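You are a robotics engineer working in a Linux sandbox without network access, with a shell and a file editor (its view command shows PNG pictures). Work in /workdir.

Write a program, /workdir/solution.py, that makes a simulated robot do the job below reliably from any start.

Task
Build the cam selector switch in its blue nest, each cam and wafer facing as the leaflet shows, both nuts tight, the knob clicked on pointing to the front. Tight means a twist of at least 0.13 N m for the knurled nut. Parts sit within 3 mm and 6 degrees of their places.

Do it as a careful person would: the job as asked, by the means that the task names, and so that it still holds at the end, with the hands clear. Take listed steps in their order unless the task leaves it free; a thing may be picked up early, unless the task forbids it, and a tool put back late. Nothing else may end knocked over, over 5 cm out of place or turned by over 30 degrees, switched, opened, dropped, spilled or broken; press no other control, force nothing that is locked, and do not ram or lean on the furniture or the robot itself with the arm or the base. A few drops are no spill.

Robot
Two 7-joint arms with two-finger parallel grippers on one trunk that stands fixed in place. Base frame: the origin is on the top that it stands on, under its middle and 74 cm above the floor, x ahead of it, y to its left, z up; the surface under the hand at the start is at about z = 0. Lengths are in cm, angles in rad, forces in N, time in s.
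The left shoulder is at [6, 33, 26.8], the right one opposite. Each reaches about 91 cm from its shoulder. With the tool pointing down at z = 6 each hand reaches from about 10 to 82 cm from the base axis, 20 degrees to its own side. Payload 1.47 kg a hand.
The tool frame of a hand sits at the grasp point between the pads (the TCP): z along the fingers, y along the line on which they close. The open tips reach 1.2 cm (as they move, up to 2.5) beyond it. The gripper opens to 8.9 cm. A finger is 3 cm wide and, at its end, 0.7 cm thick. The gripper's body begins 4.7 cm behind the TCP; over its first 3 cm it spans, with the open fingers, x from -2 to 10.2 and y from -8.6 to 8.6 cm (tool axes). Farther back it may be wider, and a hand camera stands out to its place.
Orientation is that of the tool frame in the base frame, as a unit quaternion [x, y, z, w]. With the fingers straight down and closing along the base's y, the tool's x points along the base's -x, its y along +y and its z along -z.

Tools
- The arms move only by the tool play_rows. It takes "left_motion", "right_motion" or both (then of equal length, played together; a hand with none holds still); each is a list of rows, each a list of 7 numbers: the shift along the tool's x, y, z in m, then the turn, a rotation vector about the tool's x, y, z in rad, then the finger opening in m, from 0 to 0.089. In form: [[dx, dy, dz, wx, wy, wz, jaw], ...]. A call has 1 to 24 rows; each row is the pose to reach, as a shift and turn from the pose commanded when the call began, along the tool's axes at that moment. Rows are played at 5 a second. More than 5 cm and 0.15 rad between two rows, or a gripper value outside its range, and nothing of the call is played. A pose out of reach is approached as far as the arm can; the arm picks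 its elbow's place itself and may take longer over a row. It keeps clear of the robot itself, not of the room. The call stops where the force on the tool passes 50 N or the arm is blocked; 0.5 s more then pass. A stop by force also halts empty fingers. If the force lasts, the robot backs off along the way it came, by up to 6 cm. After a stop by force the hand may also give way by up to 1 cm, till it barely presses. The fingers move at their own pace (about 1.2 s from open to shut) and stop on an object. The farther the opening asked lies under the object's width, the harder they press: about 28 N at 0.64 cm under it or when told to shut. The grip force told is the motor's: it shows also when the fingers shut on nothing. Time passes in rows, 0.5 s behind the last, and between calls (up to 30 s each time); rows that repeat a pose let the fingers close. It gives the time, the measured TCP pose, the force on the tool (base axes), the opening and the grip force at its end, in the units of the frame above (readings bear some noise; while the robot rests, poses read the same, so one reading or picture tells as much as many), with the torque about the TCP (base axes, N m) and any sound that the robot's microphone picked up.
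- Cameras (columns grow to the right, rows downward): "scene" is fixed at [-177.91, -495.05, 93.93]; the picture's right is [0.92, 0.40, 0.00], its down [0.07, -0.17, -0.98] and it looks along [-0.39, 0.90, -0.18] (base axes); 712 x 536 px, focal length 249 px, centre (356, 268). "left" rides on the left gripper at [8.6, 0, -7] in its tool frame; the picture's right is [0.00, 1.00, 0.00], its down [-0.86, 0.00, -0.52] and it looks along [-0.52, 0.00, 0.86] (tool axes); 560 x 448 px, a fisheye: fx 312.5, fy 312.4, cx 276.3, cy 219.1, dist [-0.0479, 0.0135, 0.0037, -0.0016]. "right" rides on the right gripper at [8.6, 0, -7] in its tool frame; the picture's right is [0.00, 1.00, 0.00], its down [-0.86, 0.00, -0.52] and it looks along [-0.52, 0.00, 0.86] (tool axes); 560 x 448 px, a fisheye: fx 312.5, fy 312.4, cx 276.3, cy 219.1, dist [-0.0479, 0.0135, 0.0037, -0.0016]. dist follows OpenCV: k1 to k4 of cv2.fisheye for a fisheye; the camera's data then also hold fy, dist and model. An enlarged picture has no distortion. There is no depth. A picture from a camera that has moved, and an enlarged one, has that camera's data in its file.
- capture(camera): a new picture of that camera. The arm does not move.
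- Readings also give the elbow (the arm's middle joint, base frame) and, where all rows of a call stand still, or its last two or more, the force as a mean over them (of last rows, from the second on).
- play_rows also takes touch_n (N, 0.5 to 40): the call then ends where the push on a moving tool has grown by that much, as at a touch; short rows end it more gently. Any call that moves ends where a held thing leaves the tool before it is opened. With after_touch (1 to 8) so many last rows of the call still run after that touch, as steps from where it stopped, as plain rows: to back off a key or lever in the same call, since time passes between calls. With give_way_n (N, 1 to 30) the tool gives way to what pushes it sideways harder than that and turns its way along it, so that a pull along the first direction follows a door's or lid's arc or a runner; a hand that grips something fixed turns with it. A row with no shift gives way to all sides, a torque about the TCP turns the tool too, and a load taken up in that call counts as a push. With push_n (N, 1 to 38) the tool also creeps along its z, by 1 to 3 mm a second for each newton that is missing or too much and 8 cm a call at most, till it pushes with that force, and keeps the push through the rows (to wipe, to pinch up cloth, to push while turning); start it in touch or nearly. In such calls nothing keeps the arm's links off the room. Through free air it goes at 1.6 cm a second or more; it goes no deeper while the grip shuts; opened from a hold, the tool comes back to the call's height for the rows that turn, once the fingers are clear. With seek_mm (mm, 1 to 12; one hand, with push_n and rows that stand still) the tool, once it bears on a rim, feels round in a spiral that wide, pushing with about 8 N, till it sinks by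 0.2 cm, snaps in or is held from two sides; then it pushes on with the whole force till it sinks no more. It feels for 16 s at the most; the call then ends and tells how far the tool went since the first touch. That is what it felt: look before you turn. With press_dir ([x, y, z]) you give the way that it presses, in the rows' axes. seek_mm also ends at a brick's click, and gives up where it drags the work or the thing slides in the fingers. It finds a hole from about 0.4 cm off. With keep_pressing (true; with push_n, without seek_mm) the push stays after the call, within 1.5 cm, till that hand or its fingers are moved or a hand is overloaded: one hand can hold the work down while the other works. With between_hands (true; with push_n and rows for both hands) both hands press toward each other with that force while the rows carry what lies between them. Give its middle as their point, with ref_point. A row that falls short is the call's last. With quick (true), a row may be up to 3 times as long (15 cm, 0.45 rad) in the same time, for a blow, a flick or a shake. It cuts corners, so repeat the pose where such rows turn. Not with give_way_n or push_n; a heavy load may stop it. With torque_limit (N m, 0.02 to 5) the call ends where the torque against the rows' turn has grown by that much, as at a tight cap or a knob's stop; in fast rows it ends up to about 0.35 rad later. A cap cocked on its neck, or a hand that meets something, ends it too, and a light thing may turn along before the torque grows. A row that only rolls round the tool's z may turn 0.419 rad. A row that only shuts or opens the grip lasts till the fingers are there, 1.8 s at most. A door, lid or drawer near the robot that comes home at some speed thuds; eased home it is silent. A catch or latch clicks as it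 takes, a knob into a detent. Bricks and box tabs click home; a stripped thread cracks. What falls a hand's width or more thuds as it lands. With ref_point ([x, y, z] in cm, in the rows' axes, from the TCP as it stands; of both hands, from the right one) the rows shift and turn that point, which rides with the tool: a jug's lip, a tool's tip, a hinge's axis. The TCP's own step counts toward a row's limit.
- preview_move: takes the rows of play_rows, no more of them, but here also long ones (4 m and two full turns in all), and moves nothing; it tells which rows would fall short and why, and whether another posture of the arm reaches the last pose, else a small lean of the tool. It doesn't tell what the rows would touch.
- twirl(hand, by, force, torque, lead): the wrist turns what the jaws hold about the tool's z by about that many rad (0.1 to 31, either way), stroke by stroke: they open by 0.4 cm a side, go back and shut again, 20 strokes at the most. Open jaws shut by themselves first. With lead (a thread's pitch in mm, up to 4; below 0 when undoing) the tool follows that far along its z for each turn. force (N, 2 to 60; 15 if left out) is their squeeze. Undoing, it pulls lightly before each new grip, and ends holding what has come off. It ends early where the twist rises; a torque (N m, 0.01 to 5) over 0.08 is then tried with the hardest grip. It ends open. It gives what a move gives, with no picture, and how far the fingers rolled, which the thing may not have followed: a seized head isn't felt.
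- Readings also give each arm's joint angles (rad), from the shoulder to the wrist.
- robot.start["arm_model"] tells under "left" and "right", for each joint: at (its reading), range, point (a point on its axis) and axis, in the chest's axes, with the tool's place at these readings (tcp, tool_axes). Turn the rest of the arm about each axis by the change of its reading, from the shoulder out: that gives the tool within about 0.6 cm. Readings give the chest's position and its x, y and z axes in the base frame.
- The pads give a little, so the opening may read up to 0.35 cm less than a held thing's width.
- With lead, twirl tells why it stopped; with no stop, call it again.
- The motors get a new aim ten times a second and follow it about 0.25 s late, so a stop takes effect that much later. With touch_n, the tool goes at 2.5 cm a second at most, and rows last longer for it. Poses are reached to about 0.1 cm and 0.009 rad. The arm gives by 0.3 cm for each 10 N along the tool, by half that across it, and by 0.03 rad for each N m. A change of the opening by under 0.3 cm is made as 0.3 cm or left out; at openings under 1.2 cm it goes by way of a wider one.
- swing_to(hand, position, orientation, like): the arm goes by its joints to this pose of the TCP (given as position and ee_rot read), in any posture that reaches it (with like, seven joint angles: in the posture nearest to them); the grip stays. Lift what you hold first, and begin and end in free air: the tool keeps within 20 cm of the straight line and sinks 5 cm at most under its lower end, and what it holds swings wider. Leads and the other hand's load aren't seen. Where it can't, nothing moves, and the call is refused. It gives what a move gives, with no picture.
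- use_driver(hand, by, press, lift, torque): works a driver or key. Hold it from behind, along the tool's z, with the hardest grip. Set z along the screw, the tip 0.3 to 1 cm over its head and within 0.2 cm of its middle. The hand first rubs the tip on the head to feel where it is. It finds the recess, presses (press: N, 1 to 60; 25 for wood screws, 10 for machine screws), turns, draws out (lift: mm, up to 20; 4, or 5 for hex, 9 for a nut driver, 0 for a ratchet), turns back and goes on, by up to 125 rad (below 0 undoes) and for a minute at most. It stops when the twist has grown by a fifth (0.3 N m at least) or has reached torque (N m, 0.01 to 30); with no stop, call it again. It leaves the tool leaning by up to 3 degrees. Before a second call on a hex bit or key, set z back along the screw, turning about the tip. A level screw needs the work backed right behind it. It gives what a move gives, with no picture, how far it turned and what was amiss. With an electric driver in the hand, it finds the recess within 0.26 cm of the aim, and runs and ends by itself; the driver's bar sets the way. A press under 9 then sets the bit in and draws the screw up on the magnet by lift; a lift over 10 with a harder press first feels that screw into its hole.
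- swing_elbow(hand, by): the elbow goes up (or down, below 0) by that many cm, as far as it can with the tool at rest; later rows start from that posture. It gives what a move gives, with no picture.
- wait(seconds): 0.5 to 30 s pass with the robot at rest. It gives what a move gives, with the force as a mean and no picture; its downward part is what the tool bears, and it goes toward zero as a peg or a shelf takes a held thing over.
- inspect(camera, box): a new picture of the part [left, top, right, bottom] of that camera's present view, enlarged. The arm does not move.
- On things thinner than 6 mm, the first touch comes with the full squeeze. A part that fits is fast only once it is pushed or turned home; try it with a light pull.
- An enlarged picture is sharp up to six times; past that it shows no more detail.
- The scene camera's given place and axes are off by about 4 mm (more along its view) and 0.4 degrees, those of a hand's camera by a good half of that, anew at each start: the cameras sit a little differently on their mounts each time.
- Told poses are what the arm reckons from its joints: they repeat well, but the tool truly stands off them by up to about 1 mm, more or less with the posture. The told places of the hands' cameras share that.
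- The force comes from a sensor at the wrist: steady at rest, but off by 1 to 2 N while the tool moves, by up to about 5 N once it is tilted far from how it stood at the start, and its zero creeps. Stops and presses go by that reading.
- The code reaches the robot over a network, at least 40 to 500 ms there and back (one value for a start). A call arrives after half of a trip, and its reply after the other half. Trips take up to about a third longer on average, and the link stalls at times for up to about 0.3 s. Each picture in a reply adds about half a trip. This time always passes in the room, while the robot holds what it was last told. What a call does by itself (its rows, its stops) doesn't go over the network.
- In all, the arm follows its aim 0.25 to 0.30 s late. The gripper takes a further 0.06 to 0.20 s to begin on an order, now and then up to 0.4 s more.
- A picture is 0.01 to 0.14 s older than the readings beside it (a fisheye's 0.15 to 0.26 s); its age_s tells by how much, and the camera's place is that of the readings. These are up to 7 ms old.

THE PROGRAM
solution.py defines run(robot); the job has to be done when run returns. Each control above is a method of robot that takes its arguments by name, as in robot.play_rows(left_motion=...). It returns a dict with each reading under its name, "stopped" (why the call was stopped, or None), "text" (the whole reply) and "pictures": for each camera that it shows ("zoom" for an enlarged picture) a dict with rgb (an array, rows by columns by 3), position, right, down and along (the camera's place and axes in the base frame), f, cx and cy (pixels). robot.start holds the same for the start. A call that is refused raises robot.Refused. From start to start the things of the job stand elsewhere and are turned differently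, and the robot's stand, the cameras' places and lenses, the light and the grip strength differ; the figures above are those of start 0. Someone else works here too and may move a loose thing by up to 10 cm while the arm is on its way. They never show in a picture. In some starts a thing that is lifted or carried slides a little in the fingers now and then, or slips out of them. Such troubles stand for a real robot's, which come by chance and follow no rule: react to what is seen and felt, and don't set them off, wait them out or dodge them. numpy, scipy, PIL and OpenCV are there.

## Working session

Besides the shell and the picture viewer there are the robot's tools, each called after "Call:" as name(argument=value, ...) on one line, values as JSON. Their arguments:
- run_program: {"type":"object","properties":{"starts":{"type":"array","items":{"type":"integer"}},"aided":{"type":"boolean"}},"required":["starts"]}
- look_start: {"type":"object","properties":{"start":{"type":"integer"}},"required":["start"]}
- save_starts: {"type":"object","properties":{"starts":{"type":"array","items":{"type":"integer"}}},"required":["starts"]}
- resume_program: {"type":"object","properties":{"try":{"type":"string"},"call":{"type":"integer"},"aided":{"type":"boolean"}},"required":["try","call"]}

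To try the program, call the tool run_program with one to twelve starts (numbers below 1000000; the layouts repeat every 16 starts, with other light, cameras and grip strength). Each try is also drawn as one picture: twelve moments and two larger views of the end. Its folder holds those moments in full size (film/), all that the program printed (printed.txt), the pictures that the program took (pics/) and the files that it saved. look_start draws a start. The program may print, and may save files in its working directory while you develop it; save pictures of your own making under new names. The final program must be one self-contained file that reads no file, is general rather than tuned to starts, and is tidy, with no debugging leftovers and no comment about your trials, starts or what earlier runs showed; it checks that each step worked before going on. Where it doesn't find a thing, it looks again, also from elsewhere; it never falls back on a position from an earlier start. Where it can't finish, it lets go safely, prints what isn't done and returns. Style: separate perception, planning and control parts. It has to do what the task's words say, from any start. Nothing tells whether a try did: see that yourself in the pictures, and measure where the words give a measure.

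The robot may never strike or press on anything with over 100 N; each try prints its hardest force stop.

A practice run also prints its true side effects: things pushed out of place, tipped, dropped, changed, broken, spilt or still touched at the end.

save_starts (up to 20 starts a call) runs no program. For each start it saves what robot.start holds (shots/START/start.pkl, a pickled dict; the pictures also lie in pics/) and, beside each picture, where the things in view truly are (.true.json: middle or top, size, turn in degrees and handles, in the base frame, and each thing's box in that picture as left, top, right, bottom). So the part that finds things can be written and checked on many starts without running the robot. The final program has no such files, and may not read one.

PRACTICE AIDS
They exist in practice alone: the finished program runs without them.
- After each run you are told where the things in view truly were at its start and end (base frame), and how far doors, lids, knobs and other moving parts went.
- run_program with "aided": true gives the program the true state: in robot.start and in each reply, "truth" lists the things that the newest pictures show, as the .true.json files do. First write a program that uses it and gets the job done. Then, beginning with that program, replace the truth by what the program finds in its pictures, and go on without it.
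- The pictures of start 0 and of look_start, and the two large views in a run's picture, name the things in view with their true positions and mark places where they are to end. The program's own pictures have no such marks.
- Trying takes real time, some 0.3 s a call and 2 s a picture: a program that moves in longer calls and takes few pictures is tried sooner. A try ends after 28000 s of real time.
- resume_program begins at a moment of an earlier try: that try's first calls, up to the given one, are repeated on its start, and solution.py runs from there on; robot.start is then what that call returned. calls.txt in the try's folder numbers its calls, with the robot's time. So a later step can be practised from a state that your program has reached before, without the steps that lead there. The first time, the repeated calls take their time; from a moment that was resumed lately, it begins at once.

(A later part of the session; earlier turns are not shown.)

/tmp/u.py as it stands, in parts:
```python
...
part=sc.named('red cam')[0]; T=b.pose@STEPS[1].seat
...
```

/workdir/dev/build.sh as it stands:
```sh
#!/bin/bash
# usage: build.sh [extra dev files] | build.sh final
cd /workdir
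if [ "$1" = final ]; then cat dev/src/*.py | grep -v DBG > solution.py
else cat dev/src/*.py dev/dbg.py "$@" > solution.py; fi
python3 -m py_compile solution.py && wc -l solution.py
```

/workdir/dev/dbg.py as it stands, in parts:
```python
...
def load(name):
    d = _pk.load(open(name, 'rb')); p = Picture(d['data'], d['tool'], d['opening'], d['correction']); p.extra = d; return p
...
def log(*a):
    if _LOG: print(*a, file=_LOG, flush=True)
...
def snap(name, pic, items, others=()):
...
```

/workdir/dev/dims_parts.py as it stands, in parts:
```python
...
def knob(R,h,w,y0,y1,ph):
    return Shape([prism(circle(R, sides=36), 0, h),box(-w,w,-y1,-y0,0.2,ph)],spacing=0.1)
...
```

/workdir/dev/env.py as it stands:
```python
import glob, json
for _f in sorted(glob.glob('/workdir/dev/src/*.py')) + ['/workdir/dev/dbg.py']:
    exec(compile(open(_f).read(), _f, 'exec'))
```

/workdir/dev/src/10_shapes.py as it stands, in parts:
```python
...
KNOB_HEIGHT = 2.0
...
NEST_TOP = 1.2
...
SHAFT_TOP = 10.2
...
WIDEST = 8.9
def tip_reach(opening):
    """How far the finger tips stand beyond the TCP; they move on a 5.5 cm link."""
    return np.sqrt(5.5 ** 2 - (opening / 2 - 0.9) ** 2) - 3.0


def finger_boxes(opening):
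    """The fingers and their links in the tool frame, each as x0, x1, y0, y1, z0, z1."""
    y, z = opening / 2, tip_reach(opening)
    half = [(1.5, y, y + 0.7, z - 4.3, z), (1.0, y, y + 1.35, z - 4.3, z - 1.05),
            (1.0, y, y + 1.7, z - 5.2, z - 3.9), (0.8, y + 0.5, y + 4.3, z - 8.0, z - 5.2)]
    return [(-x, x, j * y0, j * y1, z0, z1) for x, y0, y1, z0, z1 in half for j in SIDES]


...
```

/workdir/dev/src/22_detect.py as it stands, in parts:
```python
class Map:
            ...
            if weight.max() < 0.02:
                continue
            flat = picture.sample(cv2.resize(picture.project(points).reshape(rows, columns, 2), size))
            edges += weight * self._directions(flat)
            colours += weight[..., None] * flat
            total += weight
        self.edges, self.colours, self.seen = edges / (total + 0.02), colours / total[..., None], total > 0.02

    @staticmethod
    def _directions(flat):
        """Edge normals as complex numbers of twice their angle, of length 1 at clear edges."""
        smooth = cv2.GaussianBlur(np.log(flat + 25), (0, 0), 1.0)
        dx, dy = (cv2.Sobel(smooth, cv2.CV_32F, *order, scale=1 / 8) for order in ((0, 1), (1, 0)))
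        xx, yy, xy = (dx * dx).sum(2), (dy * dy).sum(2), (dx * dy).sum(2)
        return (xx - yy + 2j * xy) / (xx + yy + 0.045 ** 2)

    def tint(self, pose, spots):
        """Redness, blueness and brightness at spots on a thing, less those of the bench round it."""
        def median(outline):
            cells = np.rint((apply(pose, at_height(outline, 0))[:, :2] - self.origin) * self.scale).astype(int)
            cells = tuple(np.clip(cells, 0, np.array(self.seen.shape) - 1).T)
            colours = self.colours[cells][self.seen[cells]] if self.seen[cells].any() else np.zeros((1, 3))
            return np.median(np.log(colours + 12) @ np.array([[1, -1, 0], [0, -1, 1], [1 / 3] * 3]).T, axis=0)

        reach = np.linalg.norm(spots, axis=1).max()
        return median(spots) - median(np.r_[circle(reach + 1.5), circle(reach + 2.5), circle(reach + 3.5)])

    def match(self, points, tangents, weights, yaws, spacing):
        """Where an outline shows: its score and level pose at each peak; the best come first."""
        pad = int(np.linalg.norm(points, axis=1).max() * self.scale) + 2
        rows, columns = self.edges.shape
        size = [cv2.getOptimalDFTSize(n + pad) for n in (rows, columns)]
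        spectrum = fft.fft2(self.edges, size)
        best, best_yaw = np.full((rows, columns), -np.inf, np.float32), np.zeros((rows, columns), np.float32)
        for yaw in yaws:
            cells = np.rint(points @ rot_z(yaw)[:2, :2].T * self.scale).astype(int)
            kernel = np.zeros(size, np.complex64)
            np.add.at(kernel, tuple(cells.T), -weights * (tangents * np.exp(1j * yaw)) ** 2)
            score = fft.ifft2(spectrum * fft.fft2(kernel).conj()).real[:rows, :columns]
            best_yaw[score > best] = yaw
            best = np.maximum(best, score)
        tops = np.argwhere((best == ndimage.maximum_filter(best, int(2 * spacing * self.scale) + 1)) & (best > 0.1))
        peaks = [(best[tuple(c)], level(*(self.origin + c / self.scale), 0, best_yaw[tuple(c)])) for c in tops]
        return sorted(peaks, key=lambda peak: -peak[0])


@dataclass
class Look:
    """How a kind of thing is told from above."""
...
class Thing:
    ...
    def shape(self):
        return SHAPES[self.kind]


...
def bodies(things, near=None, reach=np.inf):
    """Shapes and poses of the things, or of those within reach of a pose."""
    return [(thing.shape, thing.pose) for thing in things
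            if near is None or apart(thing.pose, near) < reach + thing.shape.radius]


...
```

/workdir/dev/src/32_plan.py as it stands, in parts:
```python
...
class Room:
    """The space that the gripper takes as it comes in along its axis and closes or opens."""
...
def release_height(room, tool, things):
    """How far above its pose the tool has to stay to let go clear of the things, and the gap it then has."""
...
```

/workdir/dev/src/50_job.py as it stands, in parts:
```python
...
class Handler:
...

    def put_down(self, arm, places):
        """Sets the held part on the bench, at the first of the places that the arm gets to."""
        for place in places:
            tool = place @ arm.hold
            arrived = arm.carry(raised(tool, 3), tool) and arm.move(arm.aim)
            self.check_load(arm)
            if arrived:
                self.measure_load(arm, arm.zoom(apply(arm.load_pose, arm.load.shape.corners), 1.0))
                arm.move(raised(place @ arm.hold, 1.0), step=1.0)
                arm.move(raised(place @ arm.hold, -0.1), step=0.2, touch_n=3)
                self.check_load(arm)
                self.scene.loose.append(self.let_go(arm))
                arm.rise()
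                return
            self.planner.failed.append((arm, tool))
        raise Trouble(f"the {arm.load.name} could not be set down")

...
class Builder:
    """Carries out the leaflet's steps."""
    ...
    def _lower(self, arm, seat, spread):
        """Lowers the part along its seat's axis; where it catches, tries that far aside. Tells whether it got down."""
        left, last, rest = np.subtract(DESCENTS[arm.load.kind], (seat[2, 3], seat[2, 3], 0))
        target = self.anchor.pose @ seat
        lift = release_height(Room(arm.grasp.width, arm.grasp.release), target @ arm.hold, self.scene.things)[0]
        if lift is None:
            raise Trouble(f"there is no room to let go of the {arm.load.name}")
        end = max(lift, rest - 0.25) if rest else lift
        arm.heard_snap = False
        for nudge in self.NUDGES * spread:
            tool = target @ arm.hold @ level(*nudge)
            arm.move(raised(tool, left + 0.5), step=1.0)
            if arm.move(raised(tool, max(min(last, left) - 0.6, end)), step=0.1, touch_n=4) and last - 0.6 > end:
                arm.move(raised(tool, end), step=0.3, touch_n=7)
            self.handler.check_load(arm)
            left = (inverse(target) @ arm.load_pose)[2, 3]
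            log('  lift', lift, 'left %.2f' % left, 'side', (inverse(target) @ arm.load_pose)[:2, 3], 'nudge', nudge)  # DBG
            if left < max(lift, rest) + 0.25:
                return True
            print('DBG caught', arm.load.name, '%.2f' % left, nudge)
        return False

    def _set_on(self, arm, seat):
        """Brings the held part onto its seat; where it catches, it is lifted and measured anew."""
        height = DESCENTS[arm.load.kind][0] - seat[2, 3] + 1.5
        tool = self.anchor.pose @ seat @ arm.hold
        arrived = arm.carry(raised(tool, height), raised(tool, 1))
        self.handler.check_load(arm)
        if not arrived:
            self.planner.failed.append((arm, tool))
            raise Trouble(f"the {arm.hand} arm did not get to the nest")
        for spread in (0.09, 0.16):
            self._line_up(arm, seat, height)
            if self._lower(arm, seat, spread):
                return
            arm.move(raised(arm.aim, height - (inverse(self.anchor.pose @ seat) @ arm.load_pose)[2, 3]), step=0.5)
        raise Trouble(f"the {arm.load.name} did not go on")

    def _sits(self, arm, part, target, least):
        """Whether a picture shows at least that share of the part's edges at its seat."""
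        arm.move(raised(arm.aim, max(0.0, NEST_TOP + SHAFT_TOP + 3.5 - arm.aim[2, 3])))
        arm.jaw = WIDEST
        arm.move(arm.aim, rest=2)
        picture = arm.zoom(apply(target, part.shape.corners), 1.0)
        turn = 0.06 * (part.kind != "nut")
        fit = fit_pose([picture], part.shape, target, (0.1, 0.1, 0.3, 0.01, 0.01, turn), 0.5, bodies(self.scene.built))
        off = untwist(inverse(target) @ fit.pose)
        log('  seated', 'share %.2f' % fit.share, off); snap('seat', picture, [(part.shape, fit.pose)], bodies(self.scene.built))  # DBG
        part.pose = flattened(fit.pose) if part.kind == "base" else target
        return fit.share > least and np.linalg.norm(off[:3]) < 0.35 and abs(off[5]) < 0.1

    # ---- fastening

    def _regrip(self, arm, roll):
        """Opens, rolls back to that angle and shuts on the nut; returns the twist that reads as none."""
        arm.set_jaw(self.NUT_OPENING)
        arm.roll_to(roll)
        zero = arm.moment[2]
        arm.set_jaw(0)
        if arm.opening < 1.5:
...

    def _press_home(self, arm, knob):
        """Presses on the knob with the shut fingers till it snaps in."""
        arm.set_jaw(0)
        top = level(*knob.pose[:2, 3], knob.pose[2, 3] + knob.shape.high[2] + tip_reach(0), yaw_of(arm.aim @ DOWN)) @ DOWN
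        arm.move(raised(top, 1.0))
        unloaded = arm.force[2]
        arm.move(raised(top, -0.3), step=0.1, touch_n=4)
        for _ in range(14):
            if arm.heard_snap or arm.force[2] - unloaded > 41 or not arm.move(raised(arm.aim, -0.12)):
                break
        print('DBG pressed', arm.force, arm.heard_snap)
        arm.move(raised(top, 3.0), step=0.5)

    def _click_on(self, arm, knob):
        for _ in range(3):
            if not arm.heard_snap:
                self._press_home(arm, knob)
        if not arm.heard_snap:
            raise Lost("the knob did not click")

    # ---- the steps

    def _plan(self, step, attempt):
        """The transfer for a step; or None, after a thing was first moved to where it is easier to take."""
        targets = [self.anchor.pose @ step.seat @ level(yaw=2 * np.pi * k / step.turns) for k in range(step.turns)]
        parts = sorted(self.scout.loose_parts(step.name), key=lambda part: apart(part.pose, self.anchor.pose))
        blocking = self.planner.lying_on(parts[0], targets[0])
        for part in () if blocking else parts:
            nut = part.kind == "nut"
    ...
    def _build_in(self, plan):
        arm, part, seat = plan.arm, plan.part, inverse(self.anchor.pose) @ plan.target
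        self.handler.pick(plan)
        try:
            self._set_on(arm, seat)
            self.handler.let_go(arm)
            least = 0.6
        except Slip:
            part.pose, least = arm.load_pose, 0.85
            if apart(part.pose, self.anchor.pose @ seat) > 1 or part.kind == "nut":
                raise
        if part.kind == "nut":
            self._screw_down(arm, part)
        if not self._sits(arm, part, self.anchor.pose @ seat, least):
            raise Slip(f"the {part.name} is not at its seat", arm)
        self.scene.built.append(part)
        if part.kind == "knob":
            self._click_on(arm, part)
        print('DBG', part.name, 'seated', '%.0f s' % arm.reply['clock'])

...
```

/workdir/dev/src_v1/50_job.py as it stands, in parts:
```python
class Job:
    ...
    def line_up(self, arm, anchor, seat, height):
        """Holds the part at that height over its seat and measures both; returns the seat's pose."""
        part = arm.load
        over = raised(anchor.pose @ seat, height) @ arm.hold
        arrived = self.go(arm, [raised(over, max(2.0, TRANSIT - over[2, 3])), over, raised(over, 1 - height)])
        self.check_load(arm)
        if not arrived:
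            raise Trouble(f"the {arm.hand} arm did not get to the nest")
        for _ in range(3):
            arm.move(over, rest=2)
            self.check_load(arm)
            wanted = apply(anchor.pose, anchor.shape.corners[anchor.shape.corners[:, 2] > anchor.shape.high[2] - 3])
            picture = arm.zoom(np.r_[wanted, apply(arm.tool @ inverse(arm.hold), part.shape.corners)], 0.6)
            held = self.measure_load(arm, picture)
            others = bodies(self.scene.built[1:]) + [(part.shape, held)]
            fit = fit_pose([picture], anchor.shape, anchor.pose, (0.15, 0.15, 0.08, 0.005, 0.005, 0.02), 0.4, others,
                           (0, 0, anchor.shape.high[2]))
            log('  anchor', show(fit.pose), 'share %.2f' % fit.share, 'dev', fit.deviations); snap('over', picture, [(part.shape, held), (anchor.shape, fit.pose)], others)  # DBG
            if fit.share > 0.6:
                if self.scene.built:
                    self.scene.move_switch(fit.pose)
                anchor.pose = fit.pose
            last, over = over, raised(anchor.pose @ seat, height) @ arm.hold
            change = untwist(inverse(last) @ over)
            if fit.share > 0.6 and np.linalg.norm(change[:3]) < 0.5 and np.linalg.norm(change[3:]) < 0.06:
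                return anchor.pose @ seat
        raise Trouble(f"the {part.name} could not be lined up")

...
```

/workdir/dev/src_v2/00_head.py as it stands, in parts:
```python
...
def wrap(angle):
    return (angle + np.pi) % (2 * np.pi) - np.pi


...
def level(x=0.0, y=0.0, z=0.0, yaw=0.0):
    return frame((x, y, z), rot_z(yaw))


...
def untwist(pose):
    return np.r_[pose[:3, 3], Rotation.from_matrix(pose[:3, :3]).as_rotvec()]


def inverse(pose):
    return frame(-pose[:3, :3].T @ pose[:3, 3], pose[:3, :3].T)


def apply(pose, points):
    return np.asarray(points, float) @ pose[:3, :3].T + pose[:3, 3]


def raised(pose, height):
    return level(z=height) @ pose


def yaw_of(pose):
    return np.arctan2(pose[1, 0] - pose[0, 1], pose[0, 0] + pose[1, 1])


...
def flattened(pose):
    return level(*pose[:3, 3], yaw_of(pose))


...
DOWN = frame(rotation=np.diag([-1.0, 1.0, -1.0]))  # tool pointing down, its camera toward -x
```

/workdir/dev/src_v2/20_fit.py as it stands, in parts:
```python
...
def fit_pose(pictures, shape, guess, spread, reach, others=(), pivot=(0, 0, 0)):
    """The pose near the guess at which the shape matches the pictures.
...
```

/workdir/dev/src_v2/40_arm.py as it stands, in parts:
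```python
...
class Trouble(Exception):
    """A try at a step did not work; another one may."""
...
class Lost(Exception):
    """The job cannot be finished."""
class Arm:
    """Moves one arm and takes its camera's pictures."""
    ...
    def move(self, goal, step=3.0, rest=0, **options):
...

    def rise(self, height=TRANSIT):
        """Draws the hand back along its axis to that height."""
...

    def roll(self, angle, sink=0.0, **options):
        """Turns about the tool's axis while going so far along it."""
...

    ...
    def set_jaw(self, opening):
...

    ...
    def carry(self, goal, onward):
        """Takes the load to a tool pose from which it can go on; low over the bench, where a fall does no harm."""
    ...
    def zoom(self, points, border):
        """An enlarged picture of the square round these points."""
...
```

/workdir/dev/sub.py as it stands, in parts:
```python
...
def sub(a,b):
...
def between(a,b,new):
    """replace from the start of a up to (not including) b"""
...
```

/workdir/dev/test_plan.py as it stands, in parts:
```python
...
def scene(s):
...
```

Call:
resume_program(try="027_start63", call=641)

```text
start 63: the program ran to its end; ended at 1002 s after 9 calls; force stops 0; side effects: none; picture: runs/029_start63/film.png
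truly, at the start (base frame, cm): oven thermostat middle [28.0, 10.7, 5.1], turned -66.0 degrees; red switch cam middle [17.3, -18.1, 0.5], turned 57.0 degrees; contact wafer middle [17.1, 14.7, 0.5], turned -106.0 degrees; yellow switch cam middle [42.1, -21.5, 0.5], turned -86.0 degrees; contact wafer middle [31.9, 26.2, 0.5], turned -96.0 degrees; blue switch cam middle [26.7, -35.0, 0.5], turned -99.0 degrees; contact wafer middle [19.5, 27.0, 0.5], turned -85.0 degrees; green switch cam middle [31.1, -22.0, 0.5], turned 79.0 degrees; contact wafer middle [52.0, 28.0, 0.5], turned -90.0 degrees; selector front plate middle [17.0, -11.1, 0.7], turned 177.0 degrees; knurled nut middle [44.4, -5.7, 0.6], turned 173.0 degrees; knurled nut middle [36.7, -21.8, 0.6], turned -99.0 degrees; selector knob middle [23.5, -48.4, 1.0], turned 96.0 degrees; selector switch leaflet middle [59.0, -0.9, 13.3], turned -92.0 degrees
truly, at the end (base frame, cm): oven thermostat middle [30.7, -3.0, 6.3], turned -92.0 degrees; red switch cam middle [30.2, -3.0, 4.6], turned 177.0 degrees; contact wafer middle [30.0, -3.0, 4.6], turned -92.0 degrees; yellow switch cam middle [30.5, -2.6, 5.7], turned 88.0 degrees; contact wafer middle [30.0, -3.0, 5.7], turned -92.0 degrees; blue switch cam middle [30.9, -3.0, 6.7], turned -2.0 degrees; contact wafer middle [30.0, -3.0, 7.9], turned -92.0 degrees; green switch cam middle [30.5, -3.4, 7.8], turned -92.0 degrees; contact wafer middle [30.0, -3.0, 6.8], turned -92.0 degrees; selector front plate middle [30.5, -3.1, 9.2], turned -93.0 degrees; knurled nut middle [30.6, 0.3, 9.3], turned -114.0 degrees; knurled nut middle [30.4, -6.3, 9.3], turned 142.0 degrees; selector knob middle [30.5, -3.0, 11.1], turned -92.0 degrees; selector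 switch leaflet middle [59.0, -0.9, 13.3], turned -92.0 degrees
start [30.440 -3.060 17.560 | yaw -11.25 tilt -0.22 0.14] [ 0.4 -0.3 -0.4] [0.03 0.06 0.01] 4.6 991.3 []
shut [30.520 -3.010 13.000 | yaw -1.83 tilt 0.11 -0.12] [ 0.4  0.4 -0.3] [0.   0.07 0.03] 3.56 995.9 []
turn [30.510 -3.010 13.000 | yaw -4.59 tilt 0.00 0.00] [ 0.5 -0.3 -0.1] [0.03 0.07 0.06] 3.56 996.9 []
turn [30.510 -3.010 13.000 | yaw -7.91 tilt 0.00 0.00] [ 0.7 -0.2 -0.2] [0.01 0.1  0.07] 3.56 997.9 []
turn [30.510 -3.010 13.000 | yaw -11.02 tilt 0.00 0.00] [ 0.6 -0.2 -0.2] [0.01 0.1  0.06] 3.56 999.0 []
open [30.510 -3.010 12.990 | yaw -11.02 tilt 0.00 0.00] [ 0.3  0.  -0.3] [-0.01  0.05  0.01] 4.55 1000.4 []
```

```bash
cd /workdir; python3 - <<'E'
exec(open('/workdir/dev/sub.py').read())
sub('''            (1.0, y, y + 1.7, z - 5.2, z - 3.9), (0.8, y + 0.5, y + 4.3, z - 8.0, z - 5.2)]''',
    '''            (1.33, y, y + 1.7, z - 5.2, z - 3.9), (1.33, y + 0.5, y + 4.3, z - 8.0, z - 5.2)]''')
between('''    @staticmethod
    def let_go(arm):''','    def put_down(','''    @staticmethod
    def let_go(arm):
        """Opens the fingers, or shuts them again where something blocks them; tells whether the part is free."""
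        pose, held = arm.load_pose, arm.opening
        arm.set_jaw(arm.grasp.release)
        if arm.opening < held + 0.15:
            arm.set_jaw(0)
            print('DBG blocked', arm.load.name)
            return False
        arm.load.pose, arm.load = pose, None
        return True

''')
sub('''        for place in places:
            tool = place @ arm.hold
            arrived = arm.carry(''','''        part = arm.load
        for place in places:
            tool = place @ arm.hold
            arrived = arm.carry(''')
sub('''                self.scene.loose.append(self.let_go(arm))
                arm.rise()
                return
''','''                if self.let_go(arm):
                    self.scene.loose.append(part)
                    arm.rise()
                    return
''')
sub('''        raise Trouble(f"the {arm.load.name} could not be set down")''','''        raise Trouble(f"the {part.name} could not be set down")''')
sub('''            if self._lower(arm, seat, spread):
''','''            if self._lower(arm, seat, spread) and self.handler.let_go(arm):
''')
sub('''            self._set_on(arm, seat)
            self.handler.let_go(arm)
''','''            self._set_on(arm, seat)
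''')
sub('''        lift = release_height(Room(arm.grasp.width, arm.grasp.release), target @ arm.hold, self.scene.things)[0]
''','''        lift = release_height(Room(arm.grasp.width, arm.grasp.release), target @ arm.hold, self.scene.things)[0]
''')
between('    def _sits(self, arm, part, target, least):','    # ---- fastening','''    def _inspect(self, arm, part, target):
        """A fit of the part near its seat, from a picture taken above it."""
        arm.move(raised(arm.aim, max(0.0, NEST_TOP + SHAFT_TOP + 3.5 - arm.aim[2, 3])))
        arm.jaw = WIDEST
        arm.move(arm.aim, rest=2)
        picture = arm.zoom(apply(target, part.shape.corners), 1.0)
        others = bodies(thing for thing in self.scene.built if thing is not part)
        fit = fit_pose([picture], part.shape, target, (0.1, 0.1, 0.3, 0.01, 0.01, 0.08 * (part.kind != "nut")), 0.5, others)
        log('  seated', 'share %.2f' % fit.share, untwist(inverse(target) @ fit.pose)); snap('seat', picture, [(part.shape, fit.pose)], others)  # DBG
        return fit

    def _sits(self, arm, part, target, least):
        """Whether at least that share of the part's edges shows at its seat."""
        fit = self._inspect(arm, part, target)
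        off = untwist(inverse(target) @ fit.pose)
        part.pose = flattened(fit.pose) if part.kind == "base" else target
        return fit.share > least and np.linalg.norm(off[:3]) < 0.35 and (abs(off[5]) < 0.1 or part.kind == "knob")

''')
between('    def _press_home(self, arm, knob):','    # ---- the steps','''    @staticmethod
    def _on_knob(arm, knob, height, turn=0.0):
        """An upright tool pose on the knob's axis with the pointer between the fingers, or turned from that."""
        yaw = yaw_of(arm.aim @ DOWN)
        yaw += wrap(2 * (yaw_of(knob.pose) + np.pi / 2 + turn - yaw)) / 2
        return level(*knob.pose[:2, 3], knob.pose[2, 3] + height, yaw) @ DOWN

    def _press_home(self, arm, knob):
        """Presses on the knob with a finger tip on either side of its pointer, till it snaps in."""
        top = self._on_knob(arm, knob, KNOB_HEIGHT + tip_reach(1.3))
        arm.move(raised(top, 1.2))
        arm.set_jaw(1.3)
        unloaded = arm.force[2]
        arm.move(raised(top, -0.3), step=0.1, touch_n=4)
        for _ in range(14):
            if arm.heard_snap or arm.force[2] - unloaded > 41 or not arm.move(raised(arm.aim, -0.12)):
                break
        print('DBG pressed', arm.force, arm.heard_snap)
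        arm.move(raised(top, 1.2), step=0.5)

    def _point_to_front(self, arm, knob):
        """Measures the pointer and, where it is off within the knob's play, turns it back."""
        for _ in range(3):
            fit = self._inspect(arm, knob, knob.pose)
            off = wrap(yaw_of(fit.pose) - yaw_of(knob.pose))
            if fit.share > 0.6 and abs(off) < 0.04:
                return
            if fit.share > 0.6:
                print('DBG knob off', off)
                grip = self._on_knob(arm, knob, 0.7 + tip_reach(3.6), off + np.pi / 20)
                arm.set_jaw(4.6)
                if arm.move(raised(grip, 2.0)) and arm.move(grip, step=0.5, touch_n=4):
                    arm.set_jaw(0)
                    arm.roll(off)
                    arm.set_jaw(4.6)
        raise Lost("the knob was not seen to point to the front")

    def _click_on(self, arm, knob):
        for _ in range(3):
            if not arm.heard_snap:
                self._press_home(arm, knob)
        if not arm.heard_snap:
            raise Lost("the knob did not click")
        self._point_to_front(arm, knob)

''')
E
sed -n '/TROUBLE the fingers did not get round the nut/,-0p' runs/027_start62/log.txt >/dev/null 2>&1; grep -n -B22 "TROUBLE the fingers did not get round" runs/027_start62/log.txt | cut -c1-200 | head -16
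(OMP_NUM_THREADS=1 python3 dev/test_plan.py 0 1 2 3 4 5 6 7 > /tmp/p1.txt 2>&1 &); OMP_NUM_THREADS=1 python3 dev/test_plan.py 8 9 10 11 12 13 14 15 > /tmp/p2.txt 2>&1; while pgrep -f "dev/test_plan.py 0" >/dev/null; do sleep 2; done; cat /tmp/p1.txt /tmp/p2.txt | grep -E "start|red cam|NO PLAN|Error"
```

```text
446-     l t 664.4 [24.050 -18.270 20.050 | yaw 180.00 tilt 0.23 0.00] miss [-0.059  0.043 -0.05 ] F [ 0.3  0.1 -0.2] Mz 0.02 gap 2.75 
447-     l t 666.6 [24.120 -18.240 6.370 | yaw -179.89 tilt 0.23 0.00] miss [ 0.011  0.013 -0.031] F [-0.1 -0.1 -0.2] Mz 0.02 gap 2.75 
448-  lying [24.212 -18.151 0.024 | yaw 0.00 tilt 0.00 0.00] share 1.00
449-     snap s035_pick
450-     l t 668.3 [24.190 -18.120 5.390 | yaw -179.89 tilt 0.23 0.00] miss [-0.022 -0.031 -0.016] F [-0.1 -0.1  0.1] Mz 0.02 gap 2.75 
451-     l t 670.1 [24.190 -18.240 4.680 | yaw -179.89 tilt 0.11 -0.23] miss [-0.022  0.089 -1.806] F [ 0.  -0.1  0.3] Mz 0.02 gap 2.8 stopped in row 6 (left hand): the force on the tool changed by as
452-     l t 671.3 [24.250 -18.070 4.710 | yaw -179.77 tilt 0.12 -0.23] miss [ 0.06  -0.17  -0.029] F [-1.4 -0.8  7.3] Mz 0.12 gap 2.75 
453-     l t 673.3 [24.160 -18.120 20.020 | yaw -179.89 tilt 0.23 0.00] miss [-0.06  -0.181 -0.019] F [-0.1  0.  -0.1] Mz 0.01 gap 2.75 
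454-     l t 675.3 [24.170 -18.130 20.020 | yaw -179.89 tilt 0.23 0.00] miss [-0.05  -0.171 -0.019] F [-0.1  0.   0.3] Mz 0.01 gap 8.88 
455-     swing [ 1.221 -0.45   0.     2.3    0.     1.292  1.258] off 0.08
456-     l t 677.5 [17.860 0.510 28.800 | yaw -177.82 tilt -0.12 0.34] miss [-0.02  -0.032 -0.002] F [-0.7 -0.1  0.4] Mz 0.02 gap 8.88 
457-     swing [ 0.963  0.236  0.303  1.638 -0.073  1.279  0.95 ] off 0.0
458-     l t 679.3 [24.180 -18.220 27.020 | yaw 160.89 tilt 0.00 0.00] miss [-0.008  0.076 -0.02 ] F [-0.3 -0.1  0.3] Mz 0.02 gap 8.88 
459-     l t 680.3 [24.180 -18.170 27.010 | yaw 161.00 tilt -0.09 0.13] miss [-0.024  0.029 -0.01 ] F [-0.3  0.1 -0.1] Mz 0.02 gap 8.88 
460-     swing [ 0.963  0.236  0.303  1.638 -0.073  1.279 -0.85 ] off 0.03
461-     l t 683.6 [24.250 -18.170 27.000 | yaw 57.90 tilt 0.10 0.06] miss [-0.004 -0.042  0.   ] F [-0.5  0.1  0.1] Mz 0.02 gap 8.88 
start 0
  red cam     right cost 8.7 lean 0.0 gcost 4.4 yaw -90 lift 0.2 gap 0.21  21.1s [ 31.8 -18.1]
start 1
  red cam    RELOCATE red cam left cost 6.0 lean 0.2 gcost 4.8 yaw -158 lift 0.0 gap 0.45  4.7s [ 20.9 -24.1]
start 2
  red cam    RELOCATE red cam left cost 25.9 lean 0.5 gcost 16.9 yaw -90 lift 0.0 gap 0.45  1.4s [ 14.8 -32. ]
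start 3
  red cam    RELOCATE red cam left cost 19.1 lean 0.5 gcost 15.9 yaw -90 lift 0.0 gap 0.45  1.4s [ 14.2 -27.9]
start 4
  red cam    RELOCATE red cam right cost 36.9 lean 0.6 gcost 28.4 yaw 60 lift 0.0 gap 0.45  1.5s [ 15.2 -34.6]
start 5
  red cam    RELOCATE red cam left cost 17.4 lean 0.5 gcost 15.9 yaw -90 lift 0.0 gap 0.45  1.5s [ 15.7 -30.1]
start 6
  red cam    RELOCATE red cam left cost 36.2 lean 0.6 gcost 33.5 yaw -60 lift 0.0 gap 0.45  1.6s [  8.5 -25.2]
start 7
  red cam    RELOCATE red cam right cost 12.6 lean -0.4 gcost 9.8 yaw 22 lift 0.0 gap 0.45  3.0s [ 18.8 -43.1]
start 8
  red cam    RELOCATE red cam right cost 14.5 lean 0.6 gcost 13.7 yaw -158 lift 0.0 gap 0.45  2.5s [ 16.6 -38.7]
start 9
  red cam    RELOCATE red cam left cost 9.6 lean 0.3 gcost 7.1 yaw -30 lift 0.0 gap 0.45  3.8s [ 12.8 -19.5]
start 10
start 11
  red cam    RELOCATE red cam right cost 15.3 lean 0.6 gcost 13.7 yaw -158 lift 0.0 gap 0.45  3.6s [ 19.6 -35.1]
start 12
start 13
  red cam    RELOCATE red cam left cost 12.5 lean 0.3 gcost 7.1 yaw -150 lift 0.0 gap 0.45  2.7s [ 18.4 -27.7]
start 14
  red cam    RELOCATE red cam right cost 18.7 lean 0.6 gcost 13.7 yaw -150 lift 0.0 gap 0.45  1.7s [ 15.9 -29.7]
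start 15
  red cam    RELOCATE red cam left cost 5.9 lean 0.1 gcost 2.4 yaw 172 lift 0.0 gap 0.45  7.0s [ 16.8 -18.5]
```

```bash
cd /workdir; python3 - <<'E'
exec(open('/workdir/dev/sub.py').read())
sub('(1.33, y + 0.5, y + 4.3, z - 8.0, z - 5.2)]','(1.33, y + 0.5, max(y + 4.3, 6.6), z - 8.0, z - 5.2)]')
E
cat > dev/drop.py <<'E'


# ---- practice harness: lets go of parts on the way, and saves the state for resuming
_follow, _motion0 = Arm.follow, Arm._motion
_DROP = dict(rng=None, open=False, done=[], builder=None, n=0)


def _drop_follow(self, goals, step=3.0, rest=0, **o):
    b = _DROP['builder']
    if self.load and step == 2.5 and len(goals) > 5 and len(b.scene.built) not in _DROP['done']:
        _DROP['done'].append(len(b.scene.built))
        pts = np.array([g[:3, 3] for g in goals]); s = np.r_[0, np.cumsum(np.linalg.norm(np.diff(pts, axis=0), axis=1))]
        k = int(np.searchsorted(s, _DROP['rng'].uniform(min(5, s[-1]), s[-1])))
        _DROP['open'] = True
        _follow(self, goals[:k + 1], step)
        _DROP['open'] = False
        self.set_jaw(0)
        return False
    return _follow(self, goals, step, rest, **o)


def _drop_motion(self, rows):
    m = _motion0(self, rows)
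    if _DROP['open'] and len(rows) < 24:
        for row in list(m.values())[0][-2:]:
            row[6] = min(self.grasp.width + 1.0, WIDEST) / 100
    return m


Arm.follow, Arm._motion = _drop_follow, _drop_motion
_recover0 = Builder._recover


def _save_recover(self, trouble):
    if isinstance(trouble, Slip):
        _DROP['n'] += 1
        things = {k: [(t.name, t.kind, t.pose) for t in getattr(self.scene, k)] for k in ('fixed', 'loose', 'built')}
        _pk.dump(dict(things=things, arms=[(a.correction, a.parked, a.jaw) for a in self.arms], hand=trouble.arm.hand,
                      clock=trouble.arm.reply['clock'], text=str(trouble), start=self.start0), open('state%02d.pkl' % _DROP['n'], 'wb'))
        log('STATE', _DROP['n'], trouble.arm.reply['clock'])
    _recover0(self, trouble)


Builder._recover = _save_recover


def run(robot):
    _DROP['rng'] = np.random.default_rng(int(abs(np.sum(robot.start['left_position']) * 1000 + robot.start['pictures']['left']['rgb'][100, 100].sum())))
    b = _DROP['builder'] = Builder(robot)
    b.start0 = {k: v for k, v in robot.start.items()}
    b.run()
E
dev/build.sh dev/drop.py; cp -r dev/src dev/src_v3
```

```text
2003 solution.py
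```

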